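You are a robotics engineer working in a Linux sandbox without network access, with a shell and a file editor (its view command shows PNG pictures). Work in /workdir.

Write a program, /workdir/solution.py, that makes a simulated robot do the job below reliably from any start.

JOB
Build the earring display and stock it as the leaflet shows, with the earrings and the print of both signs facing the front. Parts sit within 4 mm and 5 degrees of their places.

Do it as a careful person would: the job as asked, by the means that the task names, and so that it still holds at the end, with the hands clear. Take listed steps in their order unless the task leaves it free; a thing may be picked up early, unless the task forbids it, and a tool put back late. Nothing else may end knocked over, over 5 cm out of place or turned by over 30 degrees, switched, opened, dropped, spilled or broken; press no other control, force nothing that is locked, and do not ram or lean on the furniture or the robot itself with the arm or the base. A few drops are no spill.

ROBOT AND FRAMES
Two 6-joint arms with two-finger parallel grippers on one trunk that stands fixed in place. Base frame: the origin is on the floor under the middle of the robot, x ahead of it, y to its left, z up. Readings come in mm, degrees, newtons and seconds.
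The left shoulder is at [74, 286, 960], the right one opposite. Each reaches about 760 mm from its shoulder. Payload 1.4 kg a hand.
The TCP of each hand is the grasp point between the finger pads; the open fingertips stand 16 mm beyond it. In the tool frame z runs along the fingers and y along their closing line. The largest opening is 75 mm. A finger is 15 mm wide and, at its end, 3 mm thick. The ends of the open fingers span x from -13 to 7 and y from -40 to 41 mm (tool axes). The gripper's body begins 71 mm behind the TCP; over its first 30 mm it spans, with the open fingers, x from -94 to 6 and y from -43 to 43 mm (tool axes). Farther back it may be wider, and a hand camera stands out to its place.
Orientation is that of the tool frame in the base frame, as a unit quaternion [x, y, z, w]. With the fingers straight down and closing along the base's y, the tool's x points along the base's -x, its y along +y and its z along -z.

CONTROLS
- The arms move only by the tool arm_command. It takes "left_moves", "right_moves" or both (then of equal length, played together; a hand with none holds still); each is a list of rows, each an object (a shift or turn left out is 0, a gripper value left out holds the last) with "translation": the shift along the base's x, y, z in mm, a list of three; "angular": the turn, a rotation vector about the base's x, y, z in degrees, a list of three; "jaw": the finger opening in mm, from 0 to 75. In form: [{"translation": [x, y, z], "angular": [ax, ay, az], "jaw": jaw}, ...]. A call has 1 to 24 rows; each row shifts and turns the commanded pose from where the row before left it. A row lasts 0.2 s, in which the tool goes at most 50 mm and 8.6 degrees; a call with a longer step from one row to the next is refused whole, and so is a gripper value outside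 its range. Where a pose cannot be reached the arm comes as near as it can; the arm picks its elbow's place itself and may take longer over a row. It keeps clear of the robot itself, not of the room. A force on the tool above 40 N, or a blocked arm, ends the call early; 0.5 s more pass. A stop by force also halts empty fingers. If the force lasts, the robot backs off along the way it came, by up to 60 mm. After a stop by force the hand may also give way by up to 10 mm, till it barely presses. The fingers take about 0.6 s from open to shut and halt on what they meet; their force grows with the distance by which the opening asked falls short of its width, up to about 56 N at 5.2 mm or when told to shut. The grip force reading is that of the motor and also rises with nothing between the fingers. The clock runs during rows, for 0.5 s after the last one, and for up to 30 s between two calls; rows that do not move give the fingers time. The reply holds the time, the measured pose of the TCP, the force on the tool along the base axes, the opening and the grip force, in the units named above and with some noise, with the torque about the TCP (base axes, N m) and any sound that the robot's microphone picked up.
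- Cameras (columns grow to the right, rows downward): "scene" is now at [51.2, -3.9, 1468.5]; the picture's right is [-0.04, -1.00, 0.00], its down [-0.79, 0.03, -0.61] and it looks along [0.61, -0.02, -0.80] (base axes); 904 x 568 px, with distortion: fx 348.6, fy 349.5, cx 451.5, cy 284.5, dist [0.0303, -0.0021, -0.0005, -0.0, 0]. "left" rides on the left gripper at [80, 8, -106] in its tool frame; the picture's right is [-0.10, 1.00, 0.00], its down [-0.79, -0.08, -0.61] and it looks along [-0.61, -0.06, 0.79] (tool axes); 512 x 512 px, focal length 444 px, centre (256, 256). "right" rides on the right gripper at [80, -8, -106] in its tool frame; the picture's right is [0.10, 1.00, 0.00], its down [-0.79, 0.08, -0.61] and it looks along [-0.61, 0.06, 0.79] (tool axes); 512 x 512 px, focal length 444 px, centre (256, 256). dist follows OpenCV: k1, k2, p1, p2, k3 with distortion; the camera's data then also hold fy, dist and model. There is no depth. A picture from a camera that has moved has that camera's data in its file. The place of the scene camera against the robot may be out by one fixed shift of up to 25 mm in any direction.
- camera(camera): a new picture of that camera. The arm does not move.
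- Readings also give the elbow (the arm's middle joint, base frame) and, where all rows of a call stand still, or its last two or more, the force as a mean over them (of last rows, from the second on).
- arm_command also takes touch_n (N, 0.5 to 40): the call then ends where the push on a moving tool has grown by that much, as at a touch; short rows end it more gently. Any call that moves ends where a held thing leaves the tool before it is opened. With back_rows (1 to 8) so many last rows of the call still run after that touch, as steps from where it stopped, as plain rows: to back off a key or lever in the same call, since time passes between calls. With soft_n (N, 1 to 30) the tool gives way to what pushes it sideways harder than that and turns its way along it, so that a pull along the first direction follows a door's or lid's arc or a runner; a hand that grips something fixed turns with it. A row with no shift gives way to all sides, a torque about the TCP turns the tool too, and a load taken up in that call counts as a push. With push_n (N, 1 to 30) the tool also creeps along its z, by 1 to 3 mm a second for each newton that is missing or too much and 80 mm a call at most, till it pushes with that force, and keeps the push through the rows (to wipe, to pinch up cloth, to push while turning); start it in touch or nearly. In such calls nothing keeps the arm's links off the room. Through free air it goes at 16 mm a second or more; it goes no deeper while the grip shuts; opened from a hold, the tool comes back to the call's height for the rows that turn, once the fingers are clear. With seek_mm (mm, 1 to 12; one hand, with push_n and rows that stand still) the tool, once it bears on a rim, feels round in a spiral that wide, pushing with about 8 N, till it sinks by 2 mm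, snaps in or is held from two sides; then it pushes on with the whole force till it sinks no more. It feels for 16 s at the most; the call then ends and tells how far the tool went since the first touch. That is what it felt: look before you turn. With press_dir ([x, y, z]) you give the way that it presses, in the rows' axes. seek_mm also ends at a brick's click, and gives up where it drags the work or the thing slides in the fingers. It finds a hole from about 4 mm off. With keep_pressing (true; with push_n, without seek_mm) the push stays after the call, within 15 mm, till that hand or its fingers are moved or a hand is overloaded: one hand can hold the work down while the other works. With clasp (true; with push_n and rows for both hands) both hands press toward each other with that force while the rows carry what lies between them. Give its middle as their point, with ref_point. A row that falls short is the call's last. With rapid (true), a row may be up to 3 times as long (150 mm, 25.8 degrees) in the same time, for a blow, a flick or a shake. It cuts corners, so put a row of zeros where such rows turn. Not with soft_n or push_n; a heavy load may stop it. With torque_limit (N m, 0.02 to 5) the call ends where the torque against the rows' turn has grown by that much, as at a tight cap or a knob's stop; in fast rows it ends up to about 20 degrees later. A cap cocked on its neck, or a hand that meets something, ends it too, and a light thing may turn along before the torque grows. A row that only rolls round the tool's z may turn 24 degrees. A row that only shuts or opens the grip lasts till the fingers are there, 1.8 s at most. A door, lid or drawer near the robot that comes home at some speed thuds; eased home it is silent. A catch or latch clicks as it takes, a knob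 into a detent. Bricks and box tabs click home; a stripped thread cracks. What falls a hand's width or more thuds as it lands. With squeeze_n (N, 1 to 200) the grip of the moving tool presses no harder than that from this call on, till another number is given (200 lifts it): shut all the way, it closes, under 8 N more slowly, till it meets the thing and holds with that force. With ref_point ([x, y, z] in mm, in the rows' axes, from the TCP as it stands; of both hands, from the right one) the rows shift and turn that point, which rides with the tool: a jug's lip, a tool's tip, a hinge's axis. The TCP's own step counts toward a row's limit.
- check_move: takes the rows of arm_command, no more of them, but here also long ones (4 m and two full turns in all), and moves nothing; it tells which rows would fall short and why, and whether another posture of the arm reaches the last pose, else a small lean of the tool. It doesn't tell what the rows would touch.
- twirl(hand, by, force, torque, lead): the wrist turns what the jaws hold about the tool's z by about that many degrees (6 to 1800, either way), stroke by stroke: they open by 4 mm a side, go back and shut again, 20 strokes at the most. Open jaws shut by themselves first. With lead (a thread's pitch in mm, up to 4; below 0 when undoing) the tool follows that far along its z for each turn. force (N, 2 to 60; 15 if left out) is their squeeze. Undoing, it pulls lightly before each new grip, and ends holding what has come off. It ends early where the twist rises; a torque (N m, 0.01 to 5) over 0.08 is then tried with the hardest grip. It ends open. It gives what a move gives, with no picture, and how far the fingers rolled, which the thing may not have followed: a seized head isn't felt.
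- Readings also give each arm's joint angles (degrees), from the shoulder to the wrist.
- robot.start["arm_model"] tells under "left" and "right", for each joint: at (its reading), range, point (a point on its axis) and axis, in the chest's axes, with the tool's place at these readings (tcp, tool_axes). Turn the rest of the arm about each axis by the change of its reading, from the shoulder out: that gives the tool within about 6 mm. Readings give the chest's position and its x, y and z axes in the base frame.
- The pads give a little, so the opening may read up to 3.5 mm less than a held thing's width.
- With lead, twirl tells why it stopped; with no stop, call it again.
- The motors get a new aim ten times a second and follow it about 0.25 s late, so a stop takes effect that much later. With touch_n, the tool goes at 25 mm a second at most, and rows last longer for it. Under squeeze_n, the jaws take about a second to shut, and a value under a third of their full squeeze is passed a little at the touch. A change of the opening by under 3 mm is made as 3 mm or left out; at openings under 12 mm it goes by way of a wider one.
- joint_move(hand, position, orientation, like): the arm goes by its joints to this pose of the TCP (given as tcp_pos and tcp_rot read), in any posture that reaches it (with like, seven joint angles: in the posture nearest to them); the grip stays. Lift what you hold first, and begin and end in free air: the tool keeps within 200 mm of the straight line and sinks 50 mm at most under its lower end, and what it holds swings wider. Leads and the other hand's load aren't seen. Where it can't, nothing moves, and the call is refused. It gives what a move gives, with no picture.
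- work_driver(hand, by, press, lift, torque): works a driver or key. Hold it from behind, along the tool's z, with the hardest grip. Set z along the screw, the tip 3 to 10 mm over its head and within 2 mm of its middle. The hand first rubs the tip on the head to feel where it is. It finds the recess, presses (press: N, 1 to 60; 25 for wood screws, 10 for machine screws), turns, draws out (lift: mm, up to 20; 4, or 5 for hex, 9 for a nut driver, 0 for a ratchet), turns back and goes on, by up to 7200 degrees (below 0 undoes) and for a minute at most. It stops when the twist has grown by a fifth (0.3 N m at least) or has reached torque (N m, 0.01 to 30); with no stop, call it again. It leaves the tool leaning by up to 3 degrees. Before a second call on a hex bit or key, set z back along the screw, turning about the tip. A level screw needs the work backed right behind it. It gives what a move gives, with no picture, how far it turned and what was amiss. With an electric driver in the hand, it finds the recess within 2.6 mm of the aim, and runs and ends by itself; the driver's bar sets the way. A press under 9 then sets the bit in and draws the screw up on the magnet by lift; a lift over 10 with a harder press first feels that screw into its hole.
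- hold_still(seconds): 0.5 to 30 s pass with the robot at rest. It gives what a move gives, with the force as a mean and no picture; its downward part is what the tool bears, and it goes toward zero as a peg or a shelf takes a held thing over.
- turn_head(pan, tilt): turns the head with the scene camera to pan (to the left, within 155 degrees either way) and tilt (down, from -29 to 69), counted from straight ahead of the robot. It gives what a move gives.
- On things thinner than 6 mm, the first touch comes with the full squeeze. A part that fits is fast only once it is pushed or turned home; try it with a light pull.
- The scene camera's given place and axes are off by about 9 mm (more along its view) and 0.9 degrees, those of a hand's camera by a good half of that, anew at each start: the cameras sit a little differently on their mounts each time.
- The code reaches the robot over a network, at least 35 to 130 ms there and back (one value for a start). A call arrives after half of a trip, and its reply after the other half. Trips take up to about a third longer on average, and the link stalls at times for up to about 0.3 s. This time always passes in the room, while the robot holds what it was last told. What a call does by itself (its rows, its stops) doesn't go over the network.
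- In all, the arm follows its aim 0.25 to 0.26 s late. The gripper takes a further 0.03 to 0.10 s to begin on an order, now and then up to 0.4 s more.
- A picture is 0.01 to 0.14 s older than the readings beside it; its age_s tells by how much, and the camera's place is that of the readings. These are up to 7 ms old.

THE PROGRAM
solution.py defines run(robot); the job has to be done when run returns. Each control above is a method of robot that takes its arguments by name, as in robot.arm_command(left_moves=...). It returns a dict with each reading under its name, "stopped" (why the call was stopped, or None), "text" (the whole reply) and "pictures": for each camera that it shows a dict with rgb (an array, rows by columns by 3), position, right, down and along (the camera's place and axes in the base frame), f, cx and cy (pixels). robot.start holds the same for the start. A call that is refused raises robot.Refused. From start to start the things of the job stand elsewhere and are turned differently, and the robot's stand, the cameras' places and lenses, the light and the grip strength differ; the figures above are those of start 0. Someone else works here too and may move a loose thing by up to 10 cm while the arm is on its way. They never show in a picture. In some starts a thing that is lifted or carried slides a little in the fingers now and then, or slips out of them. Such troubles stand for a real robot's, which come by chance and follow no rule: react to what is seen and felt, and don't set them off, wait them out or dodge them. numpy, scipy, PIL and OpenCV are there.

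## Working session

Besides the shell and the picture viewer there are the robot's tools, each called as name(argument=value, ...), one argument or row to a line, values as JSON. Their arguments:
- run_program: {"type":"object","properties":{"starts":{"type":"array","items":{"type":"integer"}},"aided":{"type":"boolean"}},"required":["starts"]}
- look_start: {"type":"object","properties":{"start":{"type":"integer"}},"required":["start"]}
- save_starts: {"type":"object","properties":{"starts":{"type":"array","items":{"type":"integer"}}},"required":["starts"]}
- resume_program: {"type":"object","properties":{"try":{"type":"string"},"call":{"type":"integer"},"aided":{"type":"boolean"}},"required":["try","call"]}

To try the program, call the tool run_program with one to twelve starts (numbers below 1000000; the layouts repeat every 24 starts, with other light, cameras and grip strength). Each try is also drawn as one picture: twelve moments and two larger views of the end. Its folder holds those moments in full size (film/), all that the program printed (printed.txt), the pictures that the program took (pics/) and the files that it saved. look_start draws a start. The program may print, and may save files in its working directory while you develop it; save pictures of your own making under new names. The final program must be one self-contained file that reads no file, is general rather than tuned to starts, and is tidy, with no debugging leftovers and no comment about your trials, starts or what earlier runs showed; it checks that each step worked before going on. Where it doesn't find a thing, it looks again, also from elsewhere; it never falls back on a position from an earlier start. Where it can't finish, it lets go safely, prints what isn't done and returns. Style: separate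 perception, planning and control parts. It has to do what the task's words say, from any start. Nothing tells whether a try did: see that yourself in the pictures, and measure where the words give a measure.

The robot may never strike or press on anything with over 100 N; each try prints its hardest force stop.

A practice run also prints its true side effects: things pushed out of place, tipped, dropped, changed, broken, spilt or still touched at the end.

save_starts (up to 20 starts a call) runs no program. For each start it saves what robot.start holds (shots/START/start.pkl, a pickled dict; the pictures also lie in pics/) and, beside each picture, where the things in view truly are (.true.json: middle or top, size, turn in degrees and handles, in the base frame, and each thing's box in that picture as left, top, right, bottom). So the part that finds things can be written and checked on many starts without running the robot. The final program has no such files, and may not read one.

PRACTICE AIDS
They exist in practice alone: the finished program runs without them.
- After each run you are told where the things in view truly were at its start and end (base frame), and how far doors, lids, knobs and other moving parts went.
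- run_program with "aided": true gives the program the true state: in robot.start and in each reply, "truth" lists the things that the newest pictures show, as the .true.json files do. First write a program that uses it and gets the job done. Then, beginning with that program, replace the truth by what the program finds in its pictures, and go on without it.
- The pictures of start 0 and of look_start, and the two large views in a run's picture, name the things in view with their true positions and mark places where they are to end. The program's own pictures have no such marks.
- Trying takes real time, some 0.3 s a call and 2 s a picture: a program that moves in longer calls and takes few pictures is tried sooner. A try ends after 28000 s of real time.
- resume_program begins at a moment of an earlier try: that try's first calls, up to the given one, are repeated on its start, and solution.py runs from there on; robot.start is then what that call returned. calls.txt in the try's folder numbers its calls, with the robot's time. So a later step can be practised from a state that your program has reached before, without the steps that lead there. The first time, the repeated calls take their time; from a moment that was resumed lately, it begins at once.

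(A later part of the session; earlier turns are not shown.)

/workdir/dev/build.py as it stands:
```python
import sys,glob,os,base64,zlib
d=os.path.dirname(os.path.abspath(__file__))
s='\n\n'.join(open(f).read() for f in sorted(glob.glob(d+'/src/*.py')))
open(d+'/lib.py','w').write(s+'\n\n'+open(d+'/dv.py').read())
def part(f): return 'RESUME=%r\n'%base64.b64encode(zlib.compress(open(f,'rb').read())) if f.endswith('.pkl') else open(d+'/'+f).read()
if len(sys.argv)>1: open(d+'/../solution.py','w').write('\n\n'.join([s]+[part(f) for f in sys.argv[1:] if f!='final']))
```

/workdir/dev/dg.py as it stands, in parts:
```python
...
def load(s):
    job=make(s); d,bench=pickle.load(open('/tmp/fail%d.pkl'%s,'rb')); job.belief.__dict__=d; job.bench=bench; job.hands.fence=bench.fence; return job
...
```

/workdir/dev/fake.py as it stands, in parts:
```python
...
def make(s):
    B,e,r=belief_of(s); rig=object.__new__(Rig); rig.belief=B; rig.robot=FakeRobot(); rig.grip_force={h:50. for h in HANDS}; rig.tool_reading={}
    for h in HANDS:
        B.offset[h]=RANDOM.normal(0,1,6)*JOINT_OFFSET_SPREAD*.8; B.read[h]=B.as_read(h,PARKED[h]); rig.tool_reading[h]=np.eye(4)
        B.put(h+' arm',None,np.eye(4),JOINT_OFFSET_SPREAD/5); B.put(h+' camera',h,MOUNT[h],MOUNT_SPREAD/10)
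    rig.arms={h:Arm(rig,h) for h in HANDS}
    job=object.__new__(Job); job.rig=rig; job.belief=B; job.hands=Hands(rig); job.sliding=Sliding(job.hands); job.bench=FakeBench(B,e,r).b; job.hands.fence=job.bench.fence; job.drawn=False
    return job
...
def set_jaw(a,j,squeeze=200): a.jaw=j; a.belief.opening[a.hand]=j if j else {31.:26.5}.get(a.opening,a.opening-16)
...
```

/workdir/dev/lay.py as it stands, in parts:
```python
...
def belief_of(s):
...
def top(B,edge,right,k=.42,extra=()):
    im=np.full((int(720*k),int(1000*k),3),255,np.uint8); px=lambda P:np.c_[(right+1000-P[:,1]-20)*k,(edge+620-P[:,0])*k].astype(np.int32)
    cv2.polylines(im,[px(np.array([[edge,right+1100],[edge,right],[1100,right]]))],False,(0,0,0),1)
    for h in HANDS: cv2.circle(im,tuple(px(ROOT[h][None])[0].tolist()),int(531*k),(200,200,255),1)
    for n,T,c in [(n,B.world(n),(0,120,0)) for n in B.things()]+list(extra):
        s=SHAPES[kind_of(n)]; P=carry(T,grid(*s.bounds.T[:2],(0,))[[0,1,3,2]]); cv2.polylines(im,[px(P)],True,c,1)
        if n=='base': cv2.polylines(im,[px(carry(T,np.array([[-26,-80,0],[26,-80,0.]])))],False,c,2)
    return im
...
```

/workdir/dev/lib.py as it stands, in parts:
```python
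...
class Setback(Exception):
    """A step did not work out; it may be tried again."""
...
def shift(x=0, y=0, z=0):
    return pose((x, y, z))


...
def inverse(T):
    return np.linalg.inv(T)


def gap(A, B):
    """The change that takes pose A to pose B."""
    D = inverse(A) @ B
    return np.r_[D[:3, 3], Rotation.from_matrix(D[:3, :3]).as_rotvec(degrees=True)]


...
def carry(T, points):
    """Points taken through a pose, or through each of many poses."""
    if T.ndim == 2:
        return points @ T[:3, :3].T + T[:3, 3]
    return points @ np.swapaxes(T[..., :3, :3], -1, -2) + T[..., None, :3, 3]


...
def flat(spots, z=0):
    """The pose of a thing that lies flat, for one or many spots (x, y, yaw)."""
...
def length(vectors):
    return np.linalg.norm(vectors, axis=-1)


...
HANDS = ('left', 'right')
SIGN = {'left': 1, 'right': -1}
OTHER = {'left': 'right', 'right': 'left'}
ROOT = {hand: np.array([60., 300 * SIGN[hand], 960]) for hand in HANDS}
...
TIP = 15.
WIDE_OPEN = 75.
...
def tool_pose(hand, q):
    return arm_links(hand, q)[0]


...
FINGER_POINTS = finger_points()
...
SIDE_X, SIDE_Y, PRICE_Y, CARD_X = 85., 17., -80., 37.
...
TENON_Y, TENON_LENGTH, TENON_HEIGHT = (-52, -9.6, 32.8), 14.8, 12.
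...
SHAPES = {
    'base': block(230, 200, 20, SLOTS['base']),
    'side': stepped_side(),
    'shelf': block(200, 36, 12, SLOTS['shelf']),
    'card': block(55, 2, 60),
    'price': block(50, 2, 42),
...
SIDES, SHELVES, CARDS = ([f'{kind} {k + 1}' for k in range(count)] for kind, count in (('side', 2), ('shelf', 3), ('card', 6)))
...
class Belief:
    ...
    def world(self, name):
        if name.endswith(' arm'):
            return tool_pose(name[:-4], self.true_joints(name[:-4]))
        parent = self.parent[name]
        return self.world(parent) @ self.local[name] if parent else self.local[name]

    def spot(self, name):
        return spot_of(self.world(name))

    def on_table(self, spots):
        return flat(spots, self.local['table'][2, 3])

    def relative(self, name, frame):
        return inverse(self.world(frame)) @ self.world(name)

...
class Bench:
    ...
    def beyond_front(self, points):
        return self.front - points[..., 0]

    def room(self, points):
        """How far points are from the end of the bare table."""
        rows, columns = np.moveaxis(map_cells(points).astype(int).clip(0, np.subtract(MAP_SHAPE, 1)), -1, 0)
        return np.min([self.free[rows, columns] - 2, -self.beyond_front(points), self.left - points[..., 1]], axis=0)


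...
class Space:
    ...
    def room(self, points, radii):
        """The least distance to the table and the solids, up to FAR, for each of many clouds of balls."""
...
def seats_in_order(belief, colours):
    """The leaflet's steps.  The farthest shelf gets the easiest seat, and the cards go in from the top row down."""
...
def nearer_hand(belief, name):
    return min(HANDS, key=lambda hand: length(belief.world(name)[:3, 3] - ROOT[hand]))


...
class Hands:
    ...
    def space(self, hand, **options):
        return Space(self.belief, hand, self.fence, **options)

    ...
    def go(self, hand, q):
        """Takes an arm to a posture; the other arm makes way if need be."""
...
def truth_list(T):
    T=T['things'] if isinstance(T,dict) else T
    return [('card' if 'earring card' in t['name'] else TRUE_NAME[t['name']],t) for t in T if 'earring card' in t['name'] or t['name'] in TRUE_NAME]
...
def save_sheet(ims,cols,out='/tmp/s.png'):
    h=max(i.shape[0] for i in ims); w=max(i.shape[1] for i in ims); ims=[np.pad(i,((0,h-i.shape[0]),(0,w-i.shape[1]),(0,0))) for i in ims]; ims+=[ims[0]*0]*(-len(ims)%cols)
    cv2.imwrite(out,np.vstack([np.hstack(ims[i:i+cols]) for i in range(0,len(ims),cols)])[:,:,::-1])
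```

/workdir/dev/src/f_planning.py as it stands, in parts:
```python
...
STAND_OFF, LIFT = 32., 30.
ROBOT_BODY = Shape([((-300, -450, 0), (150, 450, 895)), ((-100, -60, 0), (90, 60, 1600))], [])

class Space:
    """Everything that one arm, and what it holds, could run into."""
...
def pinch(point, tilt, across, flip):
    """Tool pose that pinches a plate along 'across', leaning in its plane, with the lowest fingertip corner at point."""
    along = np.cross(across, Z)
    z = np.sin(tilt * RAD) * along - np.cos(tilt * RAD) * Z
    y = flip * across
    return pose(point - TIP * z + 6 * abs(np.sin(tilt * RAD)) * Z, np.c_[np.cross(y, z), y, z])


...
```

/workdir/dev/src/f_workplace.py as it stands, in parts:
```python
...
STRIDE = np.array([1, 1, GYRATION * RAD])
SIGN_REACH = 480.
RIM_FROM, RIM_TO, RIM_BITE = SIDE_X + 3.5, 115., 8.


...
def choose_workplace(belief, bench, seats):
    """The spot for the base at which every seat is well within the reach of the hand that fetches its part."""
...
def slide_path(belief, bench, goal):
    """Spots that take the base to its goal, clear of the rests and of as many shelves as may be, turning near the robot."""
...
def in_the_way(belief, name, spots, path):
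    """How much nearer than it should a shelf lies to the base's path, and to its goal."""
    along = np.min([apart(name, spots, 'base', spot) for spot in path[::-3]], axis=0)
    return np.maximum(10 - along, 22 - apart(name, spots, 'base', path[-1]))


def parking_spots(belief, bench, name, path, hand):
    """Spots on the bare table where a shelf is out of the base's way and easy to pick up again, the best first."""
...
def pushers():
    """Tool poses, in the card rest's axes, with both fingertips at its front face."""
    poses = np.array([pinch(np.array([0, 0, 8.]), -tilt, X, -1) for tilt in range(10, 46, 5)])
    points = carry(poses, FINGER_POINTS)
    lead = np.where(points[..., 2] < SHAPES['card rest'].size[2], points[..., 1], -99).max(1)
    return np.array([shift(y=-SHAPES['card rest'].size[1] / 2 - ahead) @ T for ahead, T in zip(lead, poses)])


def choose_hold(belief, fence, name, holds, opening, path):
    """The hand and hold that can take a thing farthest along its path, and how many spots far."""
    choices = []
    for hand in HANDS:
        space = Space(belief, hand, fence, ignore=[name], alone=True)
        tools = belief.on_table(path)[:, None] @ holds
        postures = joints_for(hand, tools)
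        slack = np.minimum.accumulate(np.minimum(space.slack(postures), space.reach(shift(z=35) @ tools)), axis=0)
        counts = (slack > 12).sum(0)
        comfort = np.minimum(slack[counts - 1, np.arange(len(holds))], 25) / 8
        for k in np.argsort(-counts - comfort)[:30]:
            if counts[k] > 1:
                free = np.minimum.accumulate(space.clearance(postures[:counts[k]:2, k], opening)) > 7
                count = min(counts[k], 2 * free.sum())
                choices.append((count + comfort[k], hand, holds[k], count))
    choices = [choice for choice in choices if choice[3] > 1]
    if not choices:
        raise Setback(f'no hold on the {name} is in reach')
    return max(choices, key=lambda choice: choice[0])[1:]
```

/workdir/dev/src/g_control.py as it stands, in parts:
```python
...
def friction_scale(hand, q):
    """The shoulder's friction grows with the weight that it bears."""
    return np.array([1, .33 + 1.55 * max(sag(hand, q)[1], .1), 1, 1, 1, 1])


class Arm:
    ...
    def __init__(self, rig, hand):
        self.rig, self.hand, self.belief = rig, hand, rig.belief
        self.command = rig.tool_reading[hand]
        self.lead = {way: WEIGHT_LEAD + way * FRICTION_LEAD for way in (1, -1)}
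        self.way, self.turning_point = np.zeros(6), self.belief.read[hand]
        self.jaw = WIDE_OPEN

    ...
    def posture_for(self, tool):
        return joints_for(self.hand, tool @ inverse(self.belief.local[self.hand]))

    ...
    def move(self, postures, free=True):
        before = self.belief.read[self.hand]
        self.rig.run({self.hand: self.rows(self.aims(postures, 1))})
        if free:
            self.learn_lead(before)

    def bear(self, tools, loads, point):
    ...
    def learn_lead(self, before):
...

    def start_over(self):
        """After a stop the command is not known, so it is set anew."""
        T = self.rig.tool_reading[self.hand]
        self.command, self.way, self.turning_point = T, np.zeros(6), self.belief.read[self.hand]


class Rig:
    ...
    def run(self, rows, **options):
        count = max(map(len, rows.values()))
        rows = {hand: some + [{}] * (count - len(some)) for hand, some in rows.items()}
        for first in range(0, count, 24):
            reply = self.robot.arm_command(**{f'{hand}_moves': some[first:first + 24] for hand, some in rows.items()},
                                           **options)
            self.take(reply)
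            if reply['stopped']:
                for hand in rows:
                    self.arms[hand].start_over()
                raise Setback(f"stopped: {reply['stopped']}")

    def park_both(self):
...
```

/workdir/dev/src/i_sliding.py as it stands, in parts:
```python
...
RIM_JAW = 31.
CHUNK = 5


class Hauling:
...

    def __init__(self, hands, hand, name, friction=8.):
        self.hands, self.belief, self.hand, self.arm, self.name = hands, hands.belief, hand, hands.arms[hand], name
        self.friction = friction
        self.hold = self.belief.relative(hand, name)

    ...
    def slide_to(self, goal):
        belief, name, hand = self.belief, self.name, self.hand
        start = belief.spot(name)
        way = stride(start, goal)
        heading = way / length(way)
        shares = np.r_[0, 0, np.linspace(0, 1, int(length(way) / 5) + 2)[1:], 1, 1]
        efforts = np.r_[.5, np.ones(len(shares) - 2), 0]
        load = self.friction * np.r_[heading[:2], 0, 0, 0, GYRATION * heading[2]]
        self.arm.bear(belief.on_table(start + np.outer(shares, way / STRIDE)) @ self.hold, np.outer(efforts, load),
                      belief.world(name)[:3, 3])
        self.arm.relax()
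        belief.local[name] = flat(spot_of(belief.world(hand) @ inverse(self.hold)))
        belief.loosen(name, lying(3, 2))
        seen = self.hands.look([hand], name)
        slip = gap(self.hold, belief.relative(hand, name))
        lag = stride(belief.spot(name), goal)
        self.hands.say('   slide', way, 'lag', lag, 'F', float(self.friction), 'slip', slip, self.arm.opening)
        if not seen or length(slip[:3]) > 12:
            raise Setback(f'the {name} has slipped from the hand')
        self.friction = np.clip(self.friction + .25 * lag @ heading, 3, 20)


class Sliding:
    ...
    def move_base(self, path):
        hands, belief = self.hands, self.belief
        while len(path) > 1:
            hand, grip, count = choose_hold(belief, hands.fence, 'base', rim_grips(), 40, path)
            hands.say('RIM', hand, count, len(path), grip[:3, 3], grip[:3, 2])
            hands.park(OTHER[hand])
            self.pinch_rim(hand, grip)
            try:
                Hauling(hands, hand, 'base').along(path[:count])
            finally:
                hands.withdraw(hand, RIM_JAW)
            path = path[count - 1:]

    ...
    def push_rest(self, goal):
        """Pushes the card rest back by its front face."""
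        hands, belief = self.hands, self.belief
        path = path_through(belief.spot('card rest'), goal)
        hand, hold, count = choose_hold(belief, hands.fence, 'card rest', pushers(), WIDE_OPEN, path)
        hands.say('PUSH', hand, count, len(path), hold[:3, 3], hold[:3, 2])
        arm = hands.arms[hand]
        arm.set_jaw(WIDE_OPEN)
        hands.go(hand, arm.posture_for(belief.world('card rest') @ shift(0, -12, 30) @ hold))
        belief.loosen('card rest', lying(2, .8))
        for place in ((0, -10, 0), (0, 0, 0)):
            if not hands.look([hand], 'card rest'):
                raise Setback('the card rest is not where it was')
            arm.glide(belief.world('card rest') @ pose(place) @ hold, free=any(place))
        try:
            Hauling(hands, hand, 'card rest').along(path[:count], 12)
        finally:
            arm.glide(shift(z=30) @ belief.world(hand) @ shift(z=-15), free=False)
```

```bash
cd /workdir/dev; python3 - <<'E'
import re
def sub(f,a,b,c=1):
    s=open('src/'+f).read(); assert a in s,(f,a); open('src/'+f,'w').write(s.replace(a,b,c))
sub('f_planning.py',"((-300, -450, 0), (150, 450, 895))","((-300, -470, 0), (163, 470, 852))")
sub('f_workplace.py','''    """Tool poses, in the card rest's axes, with both fingertips at its front face."""
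    poses = np.array([pinch(np.array([0, 0, 8.]), -tilt, X, -1) for tilt in range(10, 46, 5)])
    points = carry(poses, FINGER_POINTS)
    lead = np.where(points[..., 2] < SHAPES['card rest'].size[2], points[..., 1], -99).max(1)
    return np.array([shift(y=-SHAPES['card rest'].size[1] / 2 - ahead) @ T for ahead, T in zip(lead, poses)])
''','''    """Tool poses, in the card rest's axes, with the back of a finger at the middle of its front face."""
    point = np.array([0, -SHAPES['card rest'].size[1] / 2 - 4.5, 7])
    return np.array([pinch(point, tilt, Y, flip) for tilt in range(-24, 25, 8) for flip in (1, -1)])
''')
sub('f_workplace.py','''        space = Space(belief, hand, fence, ignore=[name], alone=True)
        tools = belief.on_table(path)[:, None] @ holds
''','''        space = Space(belief, hand, fence, ignore=[name], alone=True)
        # The motors' aim runs ahead of a hand that pulls, and it too has to keep clear of the robot.
        space.solids.append((ROBOT_BODY, shift(x=-PULL_LEAD * (path[-1, 0] < path[0, 0]))))
        tools = belief.on_table(path)[:, None] @ holds
''')
sub('f_workplace.py',"SIGN_REACH = 480.\n","SIGN_REACH = 480.\nPULL_LEAD = 50.\n")
sub('f_workplace.py',"for k in np.argsort(-counts - comfort)[:30]:","for k in np.argsort(-counts - comfort)[:60]:")
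sub('i_sliding.py',"pushers(), WIDE_OPEN, path)","pushers(), 0, path)")
sub('i_sliding.py',"        arm.set_jaw(WIDE_OPEN)\n        hands.go(hand, arm.posture_for(belief.world('card rest')","        arm.set_jaw(0, squeeze=15)\n        hands.go(hand, arm.posture_for(belief.world('card rest')")
sub('i_sliding.py',"name, friction=8.):","name):")
sub('i_sliding.py',"self.friction = friction","self.friction = FRICTION[name]")
sub('i_sliding.py',"CHUNK = 5\n","CHUNK = 5\nFRICTION = {'base': 14., 'card rest': 6.}\n")
sub('i_sliding.py','''        slip = gap(self.hold, belief.relative(hand, name))
''','''        slip = carry(belief.relative(hand, name), TIP * Z) - carry(self.hold, TIP * Z)
''')
sub('i_sliding.py','''        if not seen or length(slip[:3]) > 12:
            raise Setback(f'the {name} has slipped from the hand')
''','''        if not seen or length(slip) > 15 or slip[2] > 6:
            raise Setback(f'the {name} has slipped from the hand')
        self.hold = shift(*slip[:2]) @ self.hold
''')
sub('i_sliding.py',"while len(path) > 1:","while len(path) > 3:")
sub('g_control.py','''            if reply['stopped']:
                for hand in rows:
                    self.arms[hand].start_over()
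                raise Setback(f"stopped: {reply['stopped']}")
''','''            if reply['stopped'] or 'out of reach' in reply['text']:
                for hand in rows:
                    self.arms[hand].start_over(sure=bool(reply['stopped']))
                raise Setback(reply['stopped'] or 'a pose is out of reach')
''')
sub('g_control.py','''    def start_over(self):
        """After a stop the command is not known, so it is set anew."""
        T = self.rig.tool_reading[self.hand]
        self.command, self.way, self.turning_point = T, np.zeros(6), self.belief.read[self.hand]
''','''    def start_over(self, sure):
        """A stop sets the command to the reading.  After rows that fell short, that is only a first guess."""
        self.command, self.sure = self.rig.tool_reading[self.hand], sure
        self.way, self.turning_point = np.zeros(6), self.belief.read[self.hand]
''')
sub('g_control.py',"        self.command = rig.tool_reading[hand]\n","        self.command, self.sure = rig.tool_reading[hand], True\n")
sub('g_control.py','''        if free:
            self.learn_lead(before)
''','''        if free and self.sure:
            self.learn_lead(before)
        elif free:
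            q = self.belief.read[self.hand]
            lead = np.where(self.way > 0, self.lead[1], self.lead[-1]) * friction_scale(self.hand, q)
            self.command, self.sure = tool_pose(self.hand, q + lead), True
''')
E
tail -n +7 /tmp/dry2.txt
cat > pk.py <<'E'
import sys; args=sys.argv[1:]; sys.argv=sys.argv[:1]
from fake import *
ims=[]
for s in map(int,args):
    job=make(s); B=job.belief; _,e,r=belief_of(s); col=dict(zip(CARDS,'teal white pink teal pink white'.split()))
    path=slide_path(B,job.bench,choose_workplace(B,job.bench,seats_in_order(B,col))); ex=[('base',flat(p),(255,200,200)) for p in path[::4]]+[('base',flat(path[-1]),(255,0,0))]
    for n in SHELVES:
        sp=parking_spots(B,job.bench,n,path,'left'); print(s,n,B.spot(n),in_the_way(B,n,B.spot(n),path),len(sp),sp[:3].tolist())
    ims.append(top(B,e,r,.7,ex))
save_sheet(ims,2)
E
python3 build.py; python3 pk.py 1 3
```

```text
18 [370 -10 -90] PARK RIMl25 si:l2 si:l2 sh:l4 sh:l4 sh:l4 ca:r3 ca:r3 ca:r2 ca:r3 ca:r2 Dca:r1 ca:r2 pr:r2 he:r5 PUSHr9 Fca:l3 Fca:r3 Fca:r1 Fca:r1 Fca:l1 Fca:l2 t62
1 shelf 1 [441. 259. -92.] -23.45038432473106 64 [[420.0, 260.0, -90.0], [420.0, 275.0, -90.0], [420.0, 320.0, -90.0]]
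1 shelf 2 [513. 332.  84.] -88.84154351730731 175 [[510.0, 305.0, -90.0], [510.0, 290.0, -90.0], [510.0, 320.0, -90.0]]
1 shelf 3 [423. -10. -82.] 155.12793241634202 0 []
3 shelf 1 [491. 283. -76.] -39.67843397327056 814 [[450.0, 305.0, -75.0], [450.0, 290.0, -75.0], [450.0, 275.0, -75.0]]
3 shelf 2 [506. -35. -92.] 170.60172533242502 107 [[410.0, 245.0, -90.0], [410.0, 260.0, -90.0], [410.0, 230.0, -90.0]]
3 shelf 3 [433. -50. -95.] 145.64707884041724 107 [[410.0, 245.0, -90.0], [410.0, 260.0, -90.0], [410.0, 230.0, -90.0]]
```

View /tmp/s.png

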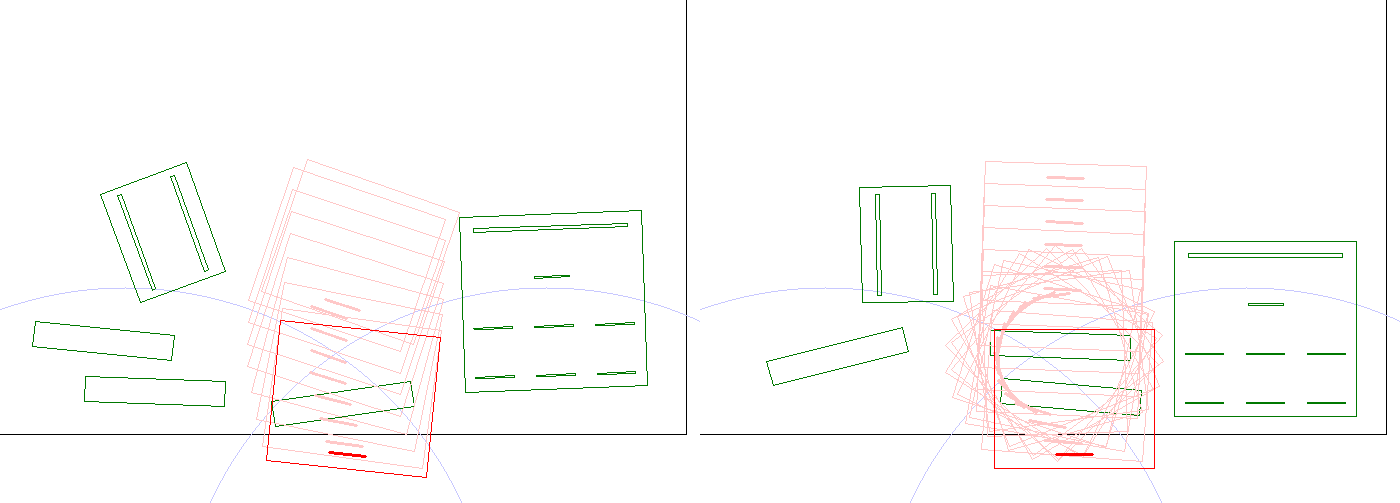

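```bash
cd /workdir/dev; cat > ed.py <<'E'
def sub(f,a,b,c=1):
    f=[n for n in __import__('glob').glob('/workdir/dev/src/'+f+'*')][0]
    s=open(f).read(); assert a in s,(f,a); assert c!=1 or s.count(a)==1,('many',f,a); open(f,'w').write(s.replace(a,b))
E
python3 - <<'E'
from ed import sub
sub('f_work','def parking_spots(belief, bench, name, path, hand):','def parking_spots(belief, bench, name, path):')
sub('f_work',"np.arange(-100, 560, 15) * SIGN[hand]","np.arange(-500, 560, 15)")
sub('f_work','''    cost = 30 / room.clip(1, 30) + turned / 60 + ((length(spots[:, :2] - ROOT[hand][:2]) - 400).clip(0) / 60) ** 2
    return spots[room > 12][cost[room > 12].argsort()]
''','''    reach = np.min([((length(spots[:, :2] - ROOT[hand][:2]) - 400).clip(0) / 60) ** 2
                    + 2 * (hand == nearer_hand(belief, 'card rest')) for hand in HANDS], axis=0)
    spots = spots[room > 12][(30 / room.clip(1, 30) + turned / 60 + reach)[room > 12].argsort()]
    return spots[np.unique(np.geomspace(1, len(spots), 40).astype(int)) - 1] if len(spots) else spots
''')
sub('j_job',"parking_spots(belief, self.bench, name, path, OTHER[nearer_hand(belief, 'card rest')])[:120:4]","parking_spots(belief, self.bench, name, path)")
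sub('e_sur',"self.front, self.left = front, left","self.front, self.left, self.right = front, left, right")
sub('e_sur',"-self.beyond_front(points), self.left - points[..., 1]], axis=0)","-self.beyond_front(points),\n                       self.left - points[..., 1], points[..., 1] - self.right], axis=0)")
E
sed -i "s/,path,'left')/,path)/" pk.py; python3 build.py dv.py rec.py; tail -n +8 /tmp/dry2.txt; (OMP_NUM_THREADS=1 OPENBLAS_NUM_THREADS=1 nohup python3 fake.py 1 7 11 3 > /tmp/dry1.txt 2>&1 &)
```

```text
19 [385 -40 -96] PARK RIMl21 si:l2 si:l2 sh:l4 sh:l4 sh:l5 ca:r3 ca:r3 ca:r2 ca:r3 ca:r3 Dca:r1 ca:r2 pr:r2 he:r5 PUSHr9 Fca:l3 Fca:r3 Fca:r1 Fca:r1 Fca:l1 Fca:r2 t56
```

run_program(
  starts=[13],
  aided=true,
)

```text
start 13: the program ran to its end; ended at 3346 s after 2431 calls; force stops 0; side effects: none; picture: runs/024_start13/film.png
truly, at the start (base frame, mm): display base middle [489.0, -98.0, 750.0], turned -89.0 degrees; stepped side middle [671.0, 199.0, 851.0], turned -116.0 degrees; stepped side middle [636.0, 127.0, 851.0], turned -116.0 degrees; display shelf middle [332.0, 155.0, 746.0], turned -98.0 degrees; display shelf middle [480.0, 220.0, 746.0], turned -78.0 degrees; display shelf middle [344.0, -65.0, 746.0], turned -93.0 degrees; pink earring card middle [444.0, -361.0, 774.0], turned -91.0 degrees; teal earring card middle [375.0, -273.0, 774.0], turned -91.0 degrees; white earring card middle [442.0, -448.0, 774.0], turned -91.0 degrees; pink earring card middle [372.0, -447.0, 774.0], turned -91.0 degrees; teal earring card middle [445.0, -274.0, 774.0], turned -91.0 degrees; white earring card middle [374.0, -360.0, 774.0], turned -91.0 degrees; header sign middle [585.0, -363.0, 766.0], turned -91.0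 degrees; price sign middle [515.0, -362.0, 765.0], turned -91.0 degrees; card rest middle [480.0, -362.0, 749.0], turned -91.0 degrees
truly, at the end (base frame, mm): display base middle [368.0, -45.0, 750.0], turned -91.0 degrees; stepped side middle [387.0, 40.0, 855.0], turned -91.0 degrees; stepped side middle [385.0, -130.0, 855.0], turned -91.0 degrees; display shelf middle [418.0, -46.0, 870.0], turned 89.0 degrees; display shelf middle [334.0, -45.0, 786.0], turned -90.0 degrees; display shelf middle [376.0, -46.0, 828.0], turned 89.0 degrees; pink earring card middle [330.0, -9.0, 813.0], turned -90.0 degrees; teal earring card middle [394.0, -16.0, 860.0], turned -91.0 degrees; white earring card middle [374.0, -9.0, 855.0], turned -91.0 degrees; pink earring card middle [371.0, -83.0, 855.0], turned -91.0 degrees; teal earring card middle [332.0, -82.0, 813.0], turned -90.0 degrees; white earring card middle [416.0, -83.0, 897.0], turned -91.0 degrees; header sign middle [448.0, -45.0, 958.0], turned -91.0 degrees; price sign middle [288.0, -45.0, 769.0], turned -90.0 degrees; candle lid middle [400.0, 435.0, 748.0], turned -90.0 degrees; candle lid middle [400.0, 520.0, 748.0], turned -90.0 degrees
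truly, parts that move: floor fan vanes turns from 0 (shut) to 180 (open) degrees: 0 at the start, 0 to 0 on the way, 0 at the end
     lean card 3 {0: 0.53, -6.0: 0.18, 6.0: 0.64}
2309     forked 4.30 [0.1,-1.6,-0.2,0.1,-0.2,0.4] 6.00 T[371,-83,855]/-91/6
      lean card 3 {0: 0.55, -6.0: 0.12, 6.0: 0.62}
2317     forked 4.30 [1.1,1.6,1.1,-0.6,0.4,0.1] None T[371,-83,855]/-91/6
2319 FORK card 6 left 1.60 [-2.1,0.,67.7] [0.1,0.,-1.]
      lean card 6 {0: 0.26, -6.0: 0.36, 6.0: 0.7}
2333     forked 2.90 [-0.3,0.3,1.3,0.3,-0.1,-0.3] 6.00 T[372,-9,855]/-91/6
      lean card 6 {0: 0.27, -6.0: 0.34, 6.0: 0.58}
2338     forked 3.60 [-0.5,0.6,0.2,0.2,-0.2,-0.3] 6.00 T[373,-9,855]/-91/4
      lean card 6 {0: 0.24, -6.0: 0.35, 6.0: 0.62}
2342     forked 3.20 [-0.5,0.8,-0.,0.2,-0.2,-0.3] 6.00 T[373,-9,855]/-91/4
2344 FORK card 5 left 1.16 [0.,0.,67.] [0.,0.,-1.]
      lean card 5 {0: 0.6, -6.0: 0.36, 6.0: 0.16}
2354     forked 4.30 [0.7,1.1,-0.6,0.1,0.2,0.2] 0 T[334,-9,813]/-90/2
      lean card 1 {0: 0.1, -6.0: 0.02, 6.0: 0.09}
      lean card 2 {0: 0.45, -6.0: 0.15, 6.0: 0.35}
      lean card 3 {0: 0.19, -6.0: 0.16, 6.0: 0.81}
      lean card 4 {0: 0.67, -6.0: 0.24, 6.0: 0.18}
      lean card 5 {0: 0.3, -6.0: 0.19, 6.0: 0.78}
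      lean card 6 {0: 0.66, -6.0: 0.19, 6.0: 0.44}
      lean card 1 {0: 0.14, -6.0: 0.04, 6.0: 0.45}
2364 LEANS {'card 1': 6.0, 'card 2': 0, 'card 3': 6.0, 'card 4': 0, 'card 5': 6.0, 'card 6': 0} ['-', 'T[416,-83,897]/-91/0', 'T[371,-83,855]/-91/6', 'T[332,-82,813]/-90/0', 'T[330,-9,813]/-90/6', 'T[376,-9,855]/-91/3']
2364 FORK card 1 left 2.77 [0.,-3.,66.6] [0.,0.3,-1.]
      lean card 1 {0: 0.1, -6.0: 0.15, 6.0: 0.37}
2379     forked 4.70 [0.6,0.8,0.7,0.3,0.1,0.2] 6.00 -
      lean card 1 {0: 0.1, -6.0: 0.16, 6.0: 0.31}
2383     forked 5.40 [0.6,0.8,0.6,0.3,0.1,0.2] 6.00 -
      lean card 1 {0: 0.09, -6.0: 0.17, 6.0: 0.4}
2387     forked 5.00 [0.4,0.7,0.5,0.3,0.1,0.2] 6.00 -
2389 FORK card 3 right 1.37 [0.,0.,67.] [0.,0.,-1.]
      lean card 3 {0: 0.59, -6.0: 0.16, 6.0: 0.61}
2401     forked 3.60 [0.3,-0.8,-0.1,0.1,-0.,-0.] None T[371,-83,855]/-91/6
2403 FORK card 5 left 1.17 [0.,0.,67.] [0.,0.,-1.]
      lean card 5 {0: 0.17, -6.0: 0.37, 6.0: 0.75}
2417     forked 4.00 [0.6,0.8,0.2,0.6,-0.1,-0.5] 6.00 T[330,-9,813]/-90/6
      lean card 5 {0: 0.18, -6.0: 0.42, 6.0: 0.77}
2421     forked 4.00 [0.6,1.2,-0.1,0.7,-0.1,-0.6] 6.00 T[330,-9,813]/-90/6
      lean card 5 {0: 0.15, -6.0: 0.42, 6.0: 0.74}
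2425     forked 4.00 [0.5,1.3,-0.3,0.8,-0.1,-0.6] 6.00 T[330,-9,813]/-90/6
Setback: some cards keep leaning.
The display is not finished: some cards keep leaning.
end t=3346
```

```bash
cd /workdir/runs/024_start13; grep -n -v -e hover -e ' land ' -e ' sweep ' -e ' high ' -e ' sink ' -e ' level ' -e 'lean card' printed.txt | cut -d: -f2- | cut -c1-190 | sed -n '7,125p'; cat /tmp/dry1.txt; tail -n +9 /tmp/dry2.txt
```

```text
12 calibrated left [-0.4,0.1,0.1,3.3,1.9,-0.] [2.5,-2.9,5.1,-0.1,0.4,-0.1]
21 calibrated right [0.3,-0.4,0.9,0.5,0.1,-1.8] [3.4,-0.2,-4.2,-0.,-0.2,-0.2]
22 WORKPLACE [479.4,-95.7,-88.8] [355.,-40.,-90.] 19
22 PARK shelf 1 [333.8,-63.6,87.1] [390.,280.,-75.] left 2.20
34 closed 35.30 50.30 [1.2,-0.2,0.5,0.5,0.2,-0.]
37 held 35.30 [0.9,-0.1,0.8,0.,0.1,-0.1]
45 PARK shelf 3 [320.8,159.6,82.2] [300.,220.,-90.] left 1.97
55 closed 35.30 49.80 [0.4,0.1,0.1,-0.,0.3,0.5]
58 held 35.30 [0.,-0.,0.3,0.,0.3,0.5]
66 RIM left 19 19 [-101.8,34.2,27.7] [-0.,0.6,-0.8]
77    rim [-1.9,-0.2,-2.6,0.1,-0.2,0.1]
84    rim [-0.9,0.4,0.3,-0.1,-0.2,0.]
88    slide [-38.3,15.,-2.1] lag [-11.2,4.1,-2.9] F 14.00 slip [1.1,-5.3,-2.3] 26.60
91    slide [-31.6,13.7,-3.5] lag [-4.1,4.3,-2.7] F 17.02 slip [-1.,-0.9,-2.1] 26.60
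94    slide [-31.2,15.8,-3.7] lag [-1.9,1.8,-2.2] F 18.44 slip [-0.,-2.6,-2.8] 26.60
Setback: stopped in row 14 (left hand): the arm was blocked; the commanded pose is now the measured one.
   search base 0.82 [367. -43. -90.]
101 WORKPLACE [367.4,-43.5,-89.6] [355.,-40.,-90.] 4
101 RIM left 4 4 [-101.8,-35.,27.] [0.,-0.,-1.]
113    rim [0.9,0.1,-0.,0.6,0.,1.4]
117    slide [-12.2,4.5,-0.9] lag [-11.1,4.,-0.3] F 14.00 slip [0.4,-0.8,-0.2] 27.00
120    slide [-11.1,4.,-0.3] lag [-7.3,3.7,0.] F 16.96 slip [-0.3,-1.1,-0.2] 26.60
123    slide [-7.3,3.7,0.] lag [-0.2,1.3,1.] F 18.98 slip [-0.,-1.5,-0.6] 26.60
125 INSTALL side 2 left 2.15 1 [0.,15.4,70.3] [-0.,0.6,-0.8]
139 closed 5.80 50.10 [-1.,0.3,0.1,-0.1,0.1,-0.]
142 held 5.80 [-0.8,0.,-0.6,-0.1,-0.,-0.1]
189     DONE [-0.5,-0.4,0.1] [-0.5,-0.4,0.5] [-0.4,0.2,0.] T[384,-131,856]/-91/0
189 INSTALL side 1 left 2.13 1 [0.,15.4,70.3] [-0.,0.6,-0.8]
203 closed 5.80 49.70 [-1.,-0.6,-0.1,-0.1,-0.,0.1]
206 held 5.80 [-0.7,-0.1,-0.2,-0.1,-0.2,-0.2]
240     DONE [-0.5,-0.6,0.1] [-0.5,-0.3,0.1] [-0.3,-0.,-0.1] T[386,40,855]/-90/0
240 INSTALL shelf 2 left 3.62 -1 [0.,0.,17.] [0.,0.,-1.]
255 closed 35.30 49.70 [2.6,-1.4,0.5,-0.6,1.9,-0.2]
258 held 35.30 [2.6,-0.2,0.4,-0.,1.7,-0.2]
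295     press [0.2,0.2,-0.1] [0.,1.3,-0.1] [-0.3,0.,0.4] lean [1.7,1.8]
298     upright [0.2,-0.2,0.7] [-0.2,1.4,-0.2] [-0.5,0.3,0.5] lean [2.2,2.3]
301     upright [0.4,-0.5,1.5] [-0.3,1.4,-0.] [-0.7,0.5,0.6] lean [2.6,2.8]
304     upright [0.6,-0.5,1.9] [-0.3,1.3,-0.] [-0.8,0.7,0.6] lean [2.7,2.9]
309     DONE [0.9,-0.6,-0.3] [-0.4,0.9,-0.3] [0.1,0.,0.5] T[333,-45,786]/-90/0
309 INSTALL shelf 1 left 4.06 -1 [-2.1,0.,17.7] [0.1,0.,-1.]
323 closed 35.30 49.80 [1.,0.1,0.6,0.4,0.4,-0.1]
326 held 35.30 [1.4,-0.,0.7,0.1,0.4,-0.2]
354     DONE [0.5,-1.3,0.8] [-0.9,-0.2,-0.2] [0.1,0.3,0.4] T[375,-44,828]/89/0
354 INSTALL shelf 3 left 4.33 -1 [-4.1,0.,18.1] [0.3,0.,-1.]
366 closed 35.30 49.70 [1.1,-1.7,0.1,-0.,0.3,-0.]
369 held 35.30 [1.1,-0.1,0.2,0.1,0.3,-0.]
408     press [-0.1,-0.5,1.] [-0.7,-0.5,0.7] [0.3,0.1,-0.] lean [-2.9,-2.7]
411     upright [-0.,-1.5,1.2] [-1.,-1.1,-0.1] [0.2,0.5,0.1] lean [-0.7,-0.3]
416     DONE [-0.2,-1.,1.] [-0.9,-0.9,-0.1] [0.6,0.4,0.] T[417,-45,870]/89/0
416 INSTALL card 2 right 2.52 1 [0.,0.,61.] [0.,0.,-1.]
426 closed 1.10 50.00 [-0.7,0.1,0.,0.,0.3,-0.1]
429 held 1.10 [-0.6,-0.1,0.1,0.2,0.2,-0.1]
453     DONE [0.1,-0.,-0.4] [0.1,0.,0.2] [5.3,0.6,-0.1] T[413,-84,897]/-91/6
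453     lean 6.00
453 INSTALL card 1 right 3.17 1 [4.1,0.,62.1] [-0.3,-0.,-1.]
461 closed 1.10 50.30 [-1.1,-0.2,0.8,-0.2,-0.2,-0.2]
464 held 1.10 [-0.9,0.1,0.8,0.1,-0.,0.]
486     DONE [-1.,-1.,1.4] [-1.,-1.2,1.1] [-1.5,-0.4,0.1] T[417,-9,897]/-91/2
486     lean 0
486 INSTALL card 3 right 2.46 1 [0.,0.,61.] [0.,0.,-1.]
497 closed 1.10 50.50 [-0.7,0.,1.1,0.,0.,0.2]
500 held 1.10 [-0.4,0.1,1.1,0.4,0.2,-0.]
521     DONE [0.8,-0.4,0.4] [0.8,-0.3,0.2] [1.7,-0.2,-0.] T[373,-83,855]/-91/2
521     lean 0
521 INSTALL card 6 right 2.51 1 [0.,0.,61.] [0.,0.,-1.]
533 closed 1.10 50.20 [-0.5,-1.2,-1.4,-0.,-0.,0.1]
536 held 1.10 [-0.2,-0.1,-1.2,-0.2,0.3,-0.1]
559     DONE [1.,0.1,2.5] [1.,0.4,2.7] [0.,0.3,-0.4] T[375,-9,855]/-90/0
559     lean 0
559 INSTALL card 4 right 2.00 1 [0.,0.,61.] [0.,0.,-1.]
567 closed 1.10 50.10 [0.3,-0.2,0.4,-0.1,0.3,-0.4]
570 held 1.10 [0.2,-0.,0.4,-0.1,0.5,-0.]
591     DONE [2.1,-0.4,-2.2] [2.1,-0.5,-2.3] [0.2,-0.,0.1] T[329,-82,813]/-91/6
591     lean 6.00
591 DRAW card 5 right 1.02 [0.,0.,61.] [0.,0.,-1.]
603 closed 1.10 50.20 [-1.2,-0.6,0.9,0.1,-0.1,0.]
606    slide [-29.7,-0.6,-0.3] lag [1.1,0.3,-0.4] F 6.00 slip [0.9,0.5,-0.1] 1.10
608 INSTALL card 5 right 2.08 1 [0.,0.,61.] [0.,0.,-1.]
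619 closed 1.10 49.70 [-1.1,0.,1.4,0.1,0.1,-0.1]
622 held 1.10 [-1.,0.1,1.4,-0.1,0.1,0.]
644     DONE [2.7,0.3,3.4] [2.7,0.2,4.] [-1.1,0.7,0.1] T[329,-9,813]/-91/6
644     lean 6.00
644 INSTALL price right 2.11 1 [0.,0.,43.] [0.,0.,-1.]
656 closed 1.10 49.60 [-0.3,-1.,-0.,0.,0.1,-0.1]
659 held 1.10 [-0.2,-0.1,0.1,-0.1,0.1,-0.]
680     DONE [0.1,-1.,-0.4] [0.1,-1.3,0.9] [-1.6,1.5,0.4] T[288,-45,769]/-90/0
680 INSTALL header right 5.36 1 [6.1,0.,40.1] [-0.4,-0.,-0.9]
693 closed 4.00 49.80 [-3.3,0.6,-1.3,-0.1,-0.5,0.2]
696 held 4.00 [-3.1,0.5,-1.,0.1,-1.1,0.2]
715     press [-2.,-1.1,-8.2] [0.6,-0.4,-9.1] [-0.8,-0.3,-0.2] lean [-0.2,-0.8]
720     DONE [-0.8,-0.4,-11.2] [0.5,-0.1,-12.5] [-0.4,-0.5,-0.1] T[447,-45,958]/-90/0
720 PUSH right 5 5 [6.1,-129.5,23.1] [-0.4,-0.,-0.9]
730    slide [30.4,0.2,0.4] lag [-3.1,-1.5,-0.4] F 6.00 slip [-1.3,1.1,4.] 0.00
734 LEANS {'card 1': 6.0, 'card 2': 6.0, 'card 3': 6.0, 'card 4': 6.0, 'card 5': 6.0, 'card 6': 6.0} ['T[413,-10,897]/-90/6', 'T[413,-83,897]/-90/6', 'T[371,-84,855]/-90/6', 'T[329,-83,813]/
734 FORK card 1 left 2.68 [0.,-3.,66.6] [0.,0.3,-1.]
748     forked 4.70 [1.3,-0.7,1.1,-0.2,1.3,-1.3] 6.00 T[414,-10,897]/-90/6
754     forked 5.80 [0.3,0.,3.1,-0.4,1.8,-1.] 6.00 T[414,-10,897]/-90/6
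760     forked 5.00 [-0.4,0.3,-2.,-0.7,1.5,-0.8] 6.00 T[414,-10,897]/-90/6
762 FORK card 2 right 2.51 [0.,-3.,66.6] [0.,0.3,-1.]
776     forked 4.30 [-0.8,0.2,0.7,0.,-0.3,-0.1] 6.00 T[413,-83,897]/-90/6
783     forked 4.70 [-0.4,-0.4,-1.,0.3,-0.3,-0.3] 6.00 T[413,-84,897]/-90/6
787     forked 5.00 [-0.3,-0.7,-1.1,0.3,-0.3,-0.3] 6.00 T[413,-84,897]/-90/6
789 FORK card 6 left 1.62 [-2.1,0.,67.7] [0.1,0.,-1.]
802     forked 4.30 [0.3,1.1,-3.6,-0.4,0.3,0.] 6.00 T[372,-9,855]/-90/6
807     forked 2.90 [2.2,0.8,0.8,-0.1,0.8,0.1] 6.00 T[372,-9,855]/-90/6
811     forked 3.60 [2.,0.8,0.9,-0.1,0.8,0.1] 0 T[376,-9,855]/-90/2
813 FORK card 3 right 1.29 [0.,0.,67.] [0.,0.,-1.]
827     forked 4.30 [-1.1,-1.2,0.9,0.2,-0.4,-0.1] None T[376,-84,855]/-90/3
829 FORK card 5 left 1.20 [0.,0.,67.] [0.,0.,-1.]
842     forked 2.90 [2.,-0.4,4.1,0.2,0.5,0.2] 6.00 T[330,-9,813]/-90/6
850     forked 4.00 [-0.6,2.,-4.6,-0.7,-0.3,0.2] 6.00 T[330,-9,813]/-90/6
855     forked 4.00 [-0.1,0.5,2.4,-0.2,0.1,-0.4] 6.00 T[330,-9,813]/-90/6
857 FORK card 4 right 1.09 [0.,0.,67.] [0.,0.,-1.]
869     forked 2.90 [0.3,-0.7,1.6,0.2,0.,-0.3] 0 T[332,-83,813]/-90/0
876 LEANS {'card 1': 6.0, 'card 2': 6.0, 'card 3': -6.0, 'card 4': 0, 'card 5': 6.0, 'card 6': 6.0} ['T[414,-10,897]/-90/6', 'T[413,-84,897]/-90/6', 'T[376,-84,855]/-90/3', 'T[332,-83,813]/-
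876 FORK card 1 left 2.83 [0.,-3.,66.6] [0.,0.3,-1.]
887     forked 5.80 [0.1,2.5,-0.3,-0.,0.,-0.] -6.00 T[419,-10,897]/-90/6
895     forked 5.40 [0.8,0.6,2.5,0.3,0.1,-0.5] 6.00 T[414,-10,897]/-90/6
901     forked 5.00 [-0.5,1.3,2.5,0.5,-0.2,-0.3] 6.00 T[414,-10,897]/-90/6
1 [430 -25 -96] PARK RIMr31 si:l3 si:l2 sh:l4 sh:l4 sh:r5 ca:r4 ca:r4 ca:r3 ca:r6 ca:r3 Dca:r1 ca:r2 pr:r2 he:r7 PUSHr17 Fca:l3 Fca:r3 Fca:r2 Fca:r1 Fca:l1 Fca:l2 t59
7 [385 -40 -99] PARK RIMr52 si:l2 si:l2 sh:l4 sh:l5 sh:l5 ca:r3 ca:r3 ca:r3 ca:r3 ca:r2 Dca:r1 ca:r2 pr:r2 he:r5 PUSHr16 Fca:l3 Fca:r3 Fca:r2 Fca:r1 Fca:l1 Fca:l2 t55
11 [400 -55 -93] PARK RIMl29 si:l3 si:l3 sh:l4 sh:l4 sh:l5 ca:r3 ca:r4 ca:r3 ca:r3 ca:r3 Dca:r1 ca:r2 pr:r2 he:r5 PUSHr20 Fca:r3 Fca:r3 Fca:r1 Fca:r1 Fca:r1 Fca:r2 t55
3 [430 -55 -90] PARK PARK RIMl39 RIMr38 si:l3 si:l2 sh:l4 sh:l4 sh:l6 ca:r4 ca:r4 ca:r3 ca:r3 ca:r3 Dca:r1 ca:r2 pr:r2 he:r7 PUSHr13 Fca:r3 Fca:r3 Fca:r2 Fca:r1 Fca:r1 Fca:r2 t43
20 [355 -85 -90] PARK RIMl24 si:l3 si:l2 sh:l4 sh:l4 sh:l5 ca:r2 ca:r3 ca:r4 ca:r3 ca:r2 Dca:r1 ca:r2 pr:r2 he:r5 FAIL no hold on the card rest is in reach t73
21 [385 -40 -99] PARK RIMl21 si:l2 si:l2 sh:l4 sh:l4 sh:l5 ca:r3 ca:r3 ca:r3 ca:r3 ca:r3 Dca:r1 ca:r2 pr:r2 he:r5 PUSHr18 Fca:l3 Fca:r3 Fca:r2 Fca:r1 Fca:l1 Fca:l2 t51
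22 [ 355 -100  -93] PARK RIMl23 si:l3 si:l2 sh:l4 sh:l4 sh:l5 ca:r2 ca:r3 ca:r4 ca:r3 ca:r3 Dca:r1 ca:r2 pr:r2 he:r5 FAIL no hold on the card rest is in reach t54
23 [370  50 270] PARK RIMl46 si:l2 si:l2 sh:l4 sh:l4 sh:l4 ca:r3 ca:r4 ca:r3 ca:r5 ca:r3 Dca:r1 ca:r3 pr:r2 he:r5 PUSHr13 Fca:l3 Fca:l3 Fca:l2 Fca:l1 Fca:l1 Fca:l1 t47
```

View /workdir/runs/024_start13/film.png

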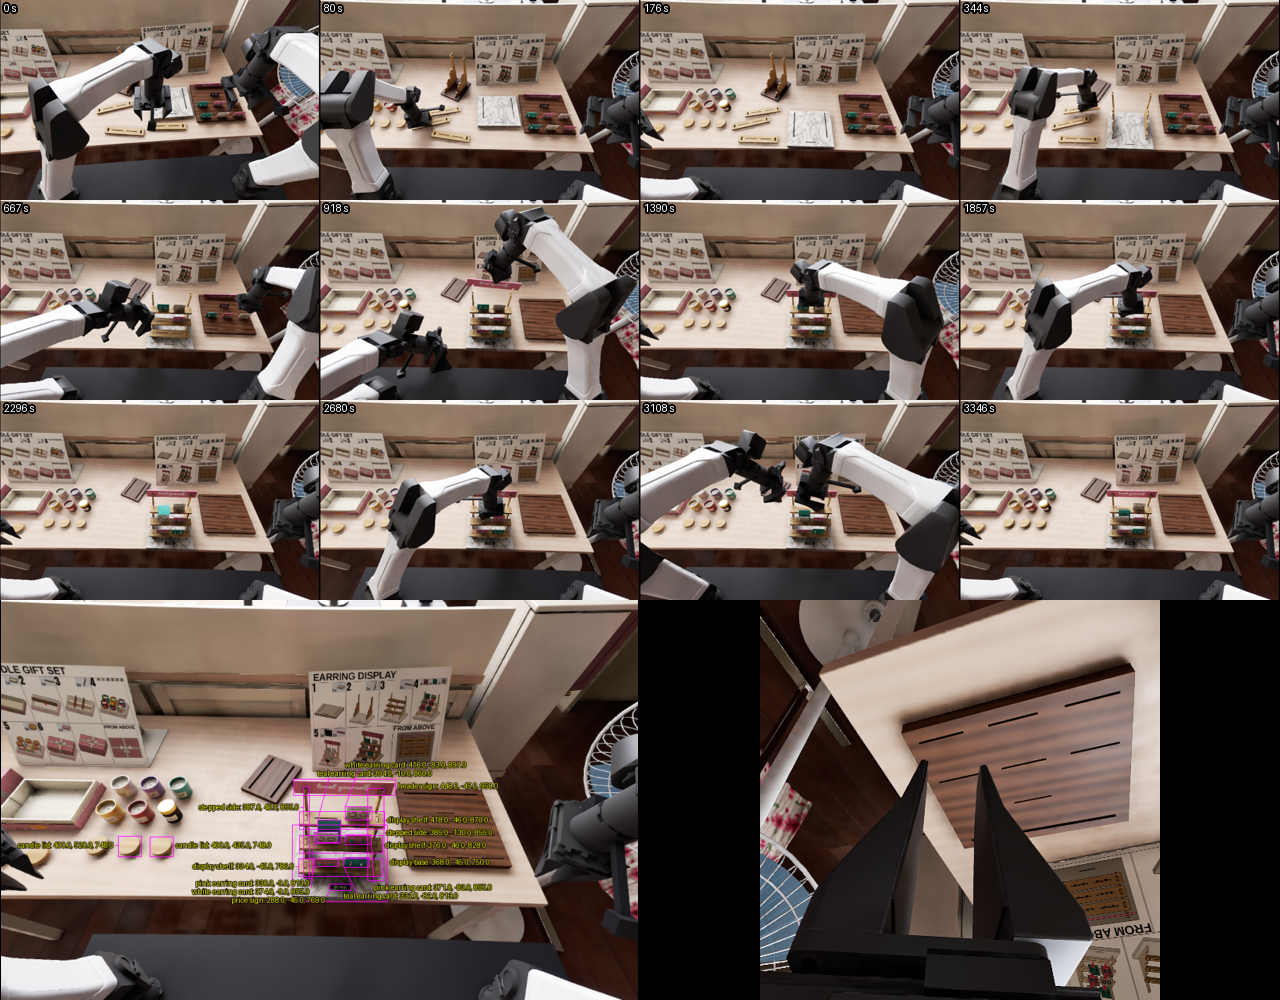

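```bash
cd /workdir/dev; cat > cl.py <<'E'
from lib import *
import glob
run=glob.glob('../runs/%s*'%sys.argv[1])[0]; a,b=int(sys.argv[2]),int(sys.argv[3])
L=pickle.load(open(run+'/log.pkl','rb')); state={}; t=0
P={int(l.split()[0]):l.strip()[:30] for l in open(run+'/printed.txt') if l.split() and l.split()[0].isdigit() and any(k in l for k in('INSTALL','FORK','DRAW','PUSH','DONE','STAND'))}
for n,name,kw,r in L:
    t=r.get('time',t)
    if r.get('truth') is not None and name=='camera':
        T=truth_list(r['truth']); ch=[]
        for k,c in T:
            if k=='card' and c['centre'][2]>800:
                z=c['centre'][2]; lev=int(round((z-813)/42))
                if abs(z-813-42*lev)>2 or not -160<c['centre'][1]<160: continue
                base=state.get('base'); 
                if base is None: continue
                p=carry(inverse(flat((*base['centre'][:2],base['yaw']))),np.array(c['centre'],float))
                key='BMT'[lev%3]+'LR'[int(p[0]>0)]; v='%d%+.0f'%(c['tilt'],p[1]-SIDE_Y-TENON_Y[lev%3])
                if state.get(key,'  ')[0]!=v[0]: state[key]=v; ch.append(key+'='+v)
            if k=='base': state['base']=c
        if ch and a<=n<=b: print(n,'t%.0f'%t,' '.join(ch),end=' | ')
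    if n in P and a<=n<=b: print('\n'+P[n],end=': ')
E
python3 cl.py 024 416 1000
```

```text
416 INSTALL card 2 right 2.52 : 435 t538 BR=11+86 | 447 t554 TR=1-1 | 452 t559 TR=6-4 | 
453 INSTALL card 1 right 3.17 : 468 t589 BL=11+87 | 480 t604 TL=0-2 | 485 t609 TL=2-1 | 
486 INSTALL card 3 right 2.46 : 509 t643 TL=6-4 | 515 t651 MR=0-1 | 520 t657 MR=2-2 | 
521 INSTALL card 6 right 2.51 : 547 t704 MR=6-5 | 553 t712 ML=0-1 | 
559 INSTALL card 4 right 2.00 : 579 t748 ML=6-4 | 590 t761 BR=6-3 | 
591 DRAW card 5 right 1.02 [0.: 
608 INSTALL card 5 right 2.08 : 638 t838 BL=0-2 | 643 t843 BL=6-5 | 
644 INSTALL price right 2.11 1: 
680 INSTALL header right 5.36 : 
720 PUSH right 5 5 [6.1,-129.5: 
734 FORK card 1 left 2.68 [0.,: 
762 FORK card 2 right 2.51 [0.: 
789 FORK card 6 left 1.62 [-2.: 811 t1072 ML=2-0 | 
813 FORK card 3 right 1.29 [0.: 827 t1097 ML=6-4 MR=3+1 | 
829 FORK card 5 left 1.20 [0.,: 
857 FORK card 4 right 1.09 [0.: 869 t1157 BR=0-0 | 
876 FORK card 1 left 2.83 [0.,: 887 t1192 BR=6-3 | 
903 FORK card 2 right 2.56 [0.: 926 t1243 TR=2-2 | 
928 FORK card 3 right 1.28 [0.: 942 t1260 MR=6-4 | 
955 FORK card 6 left 1.59 [-2.: 
984 FORK card 5 left 1.22 [0.,: 
```

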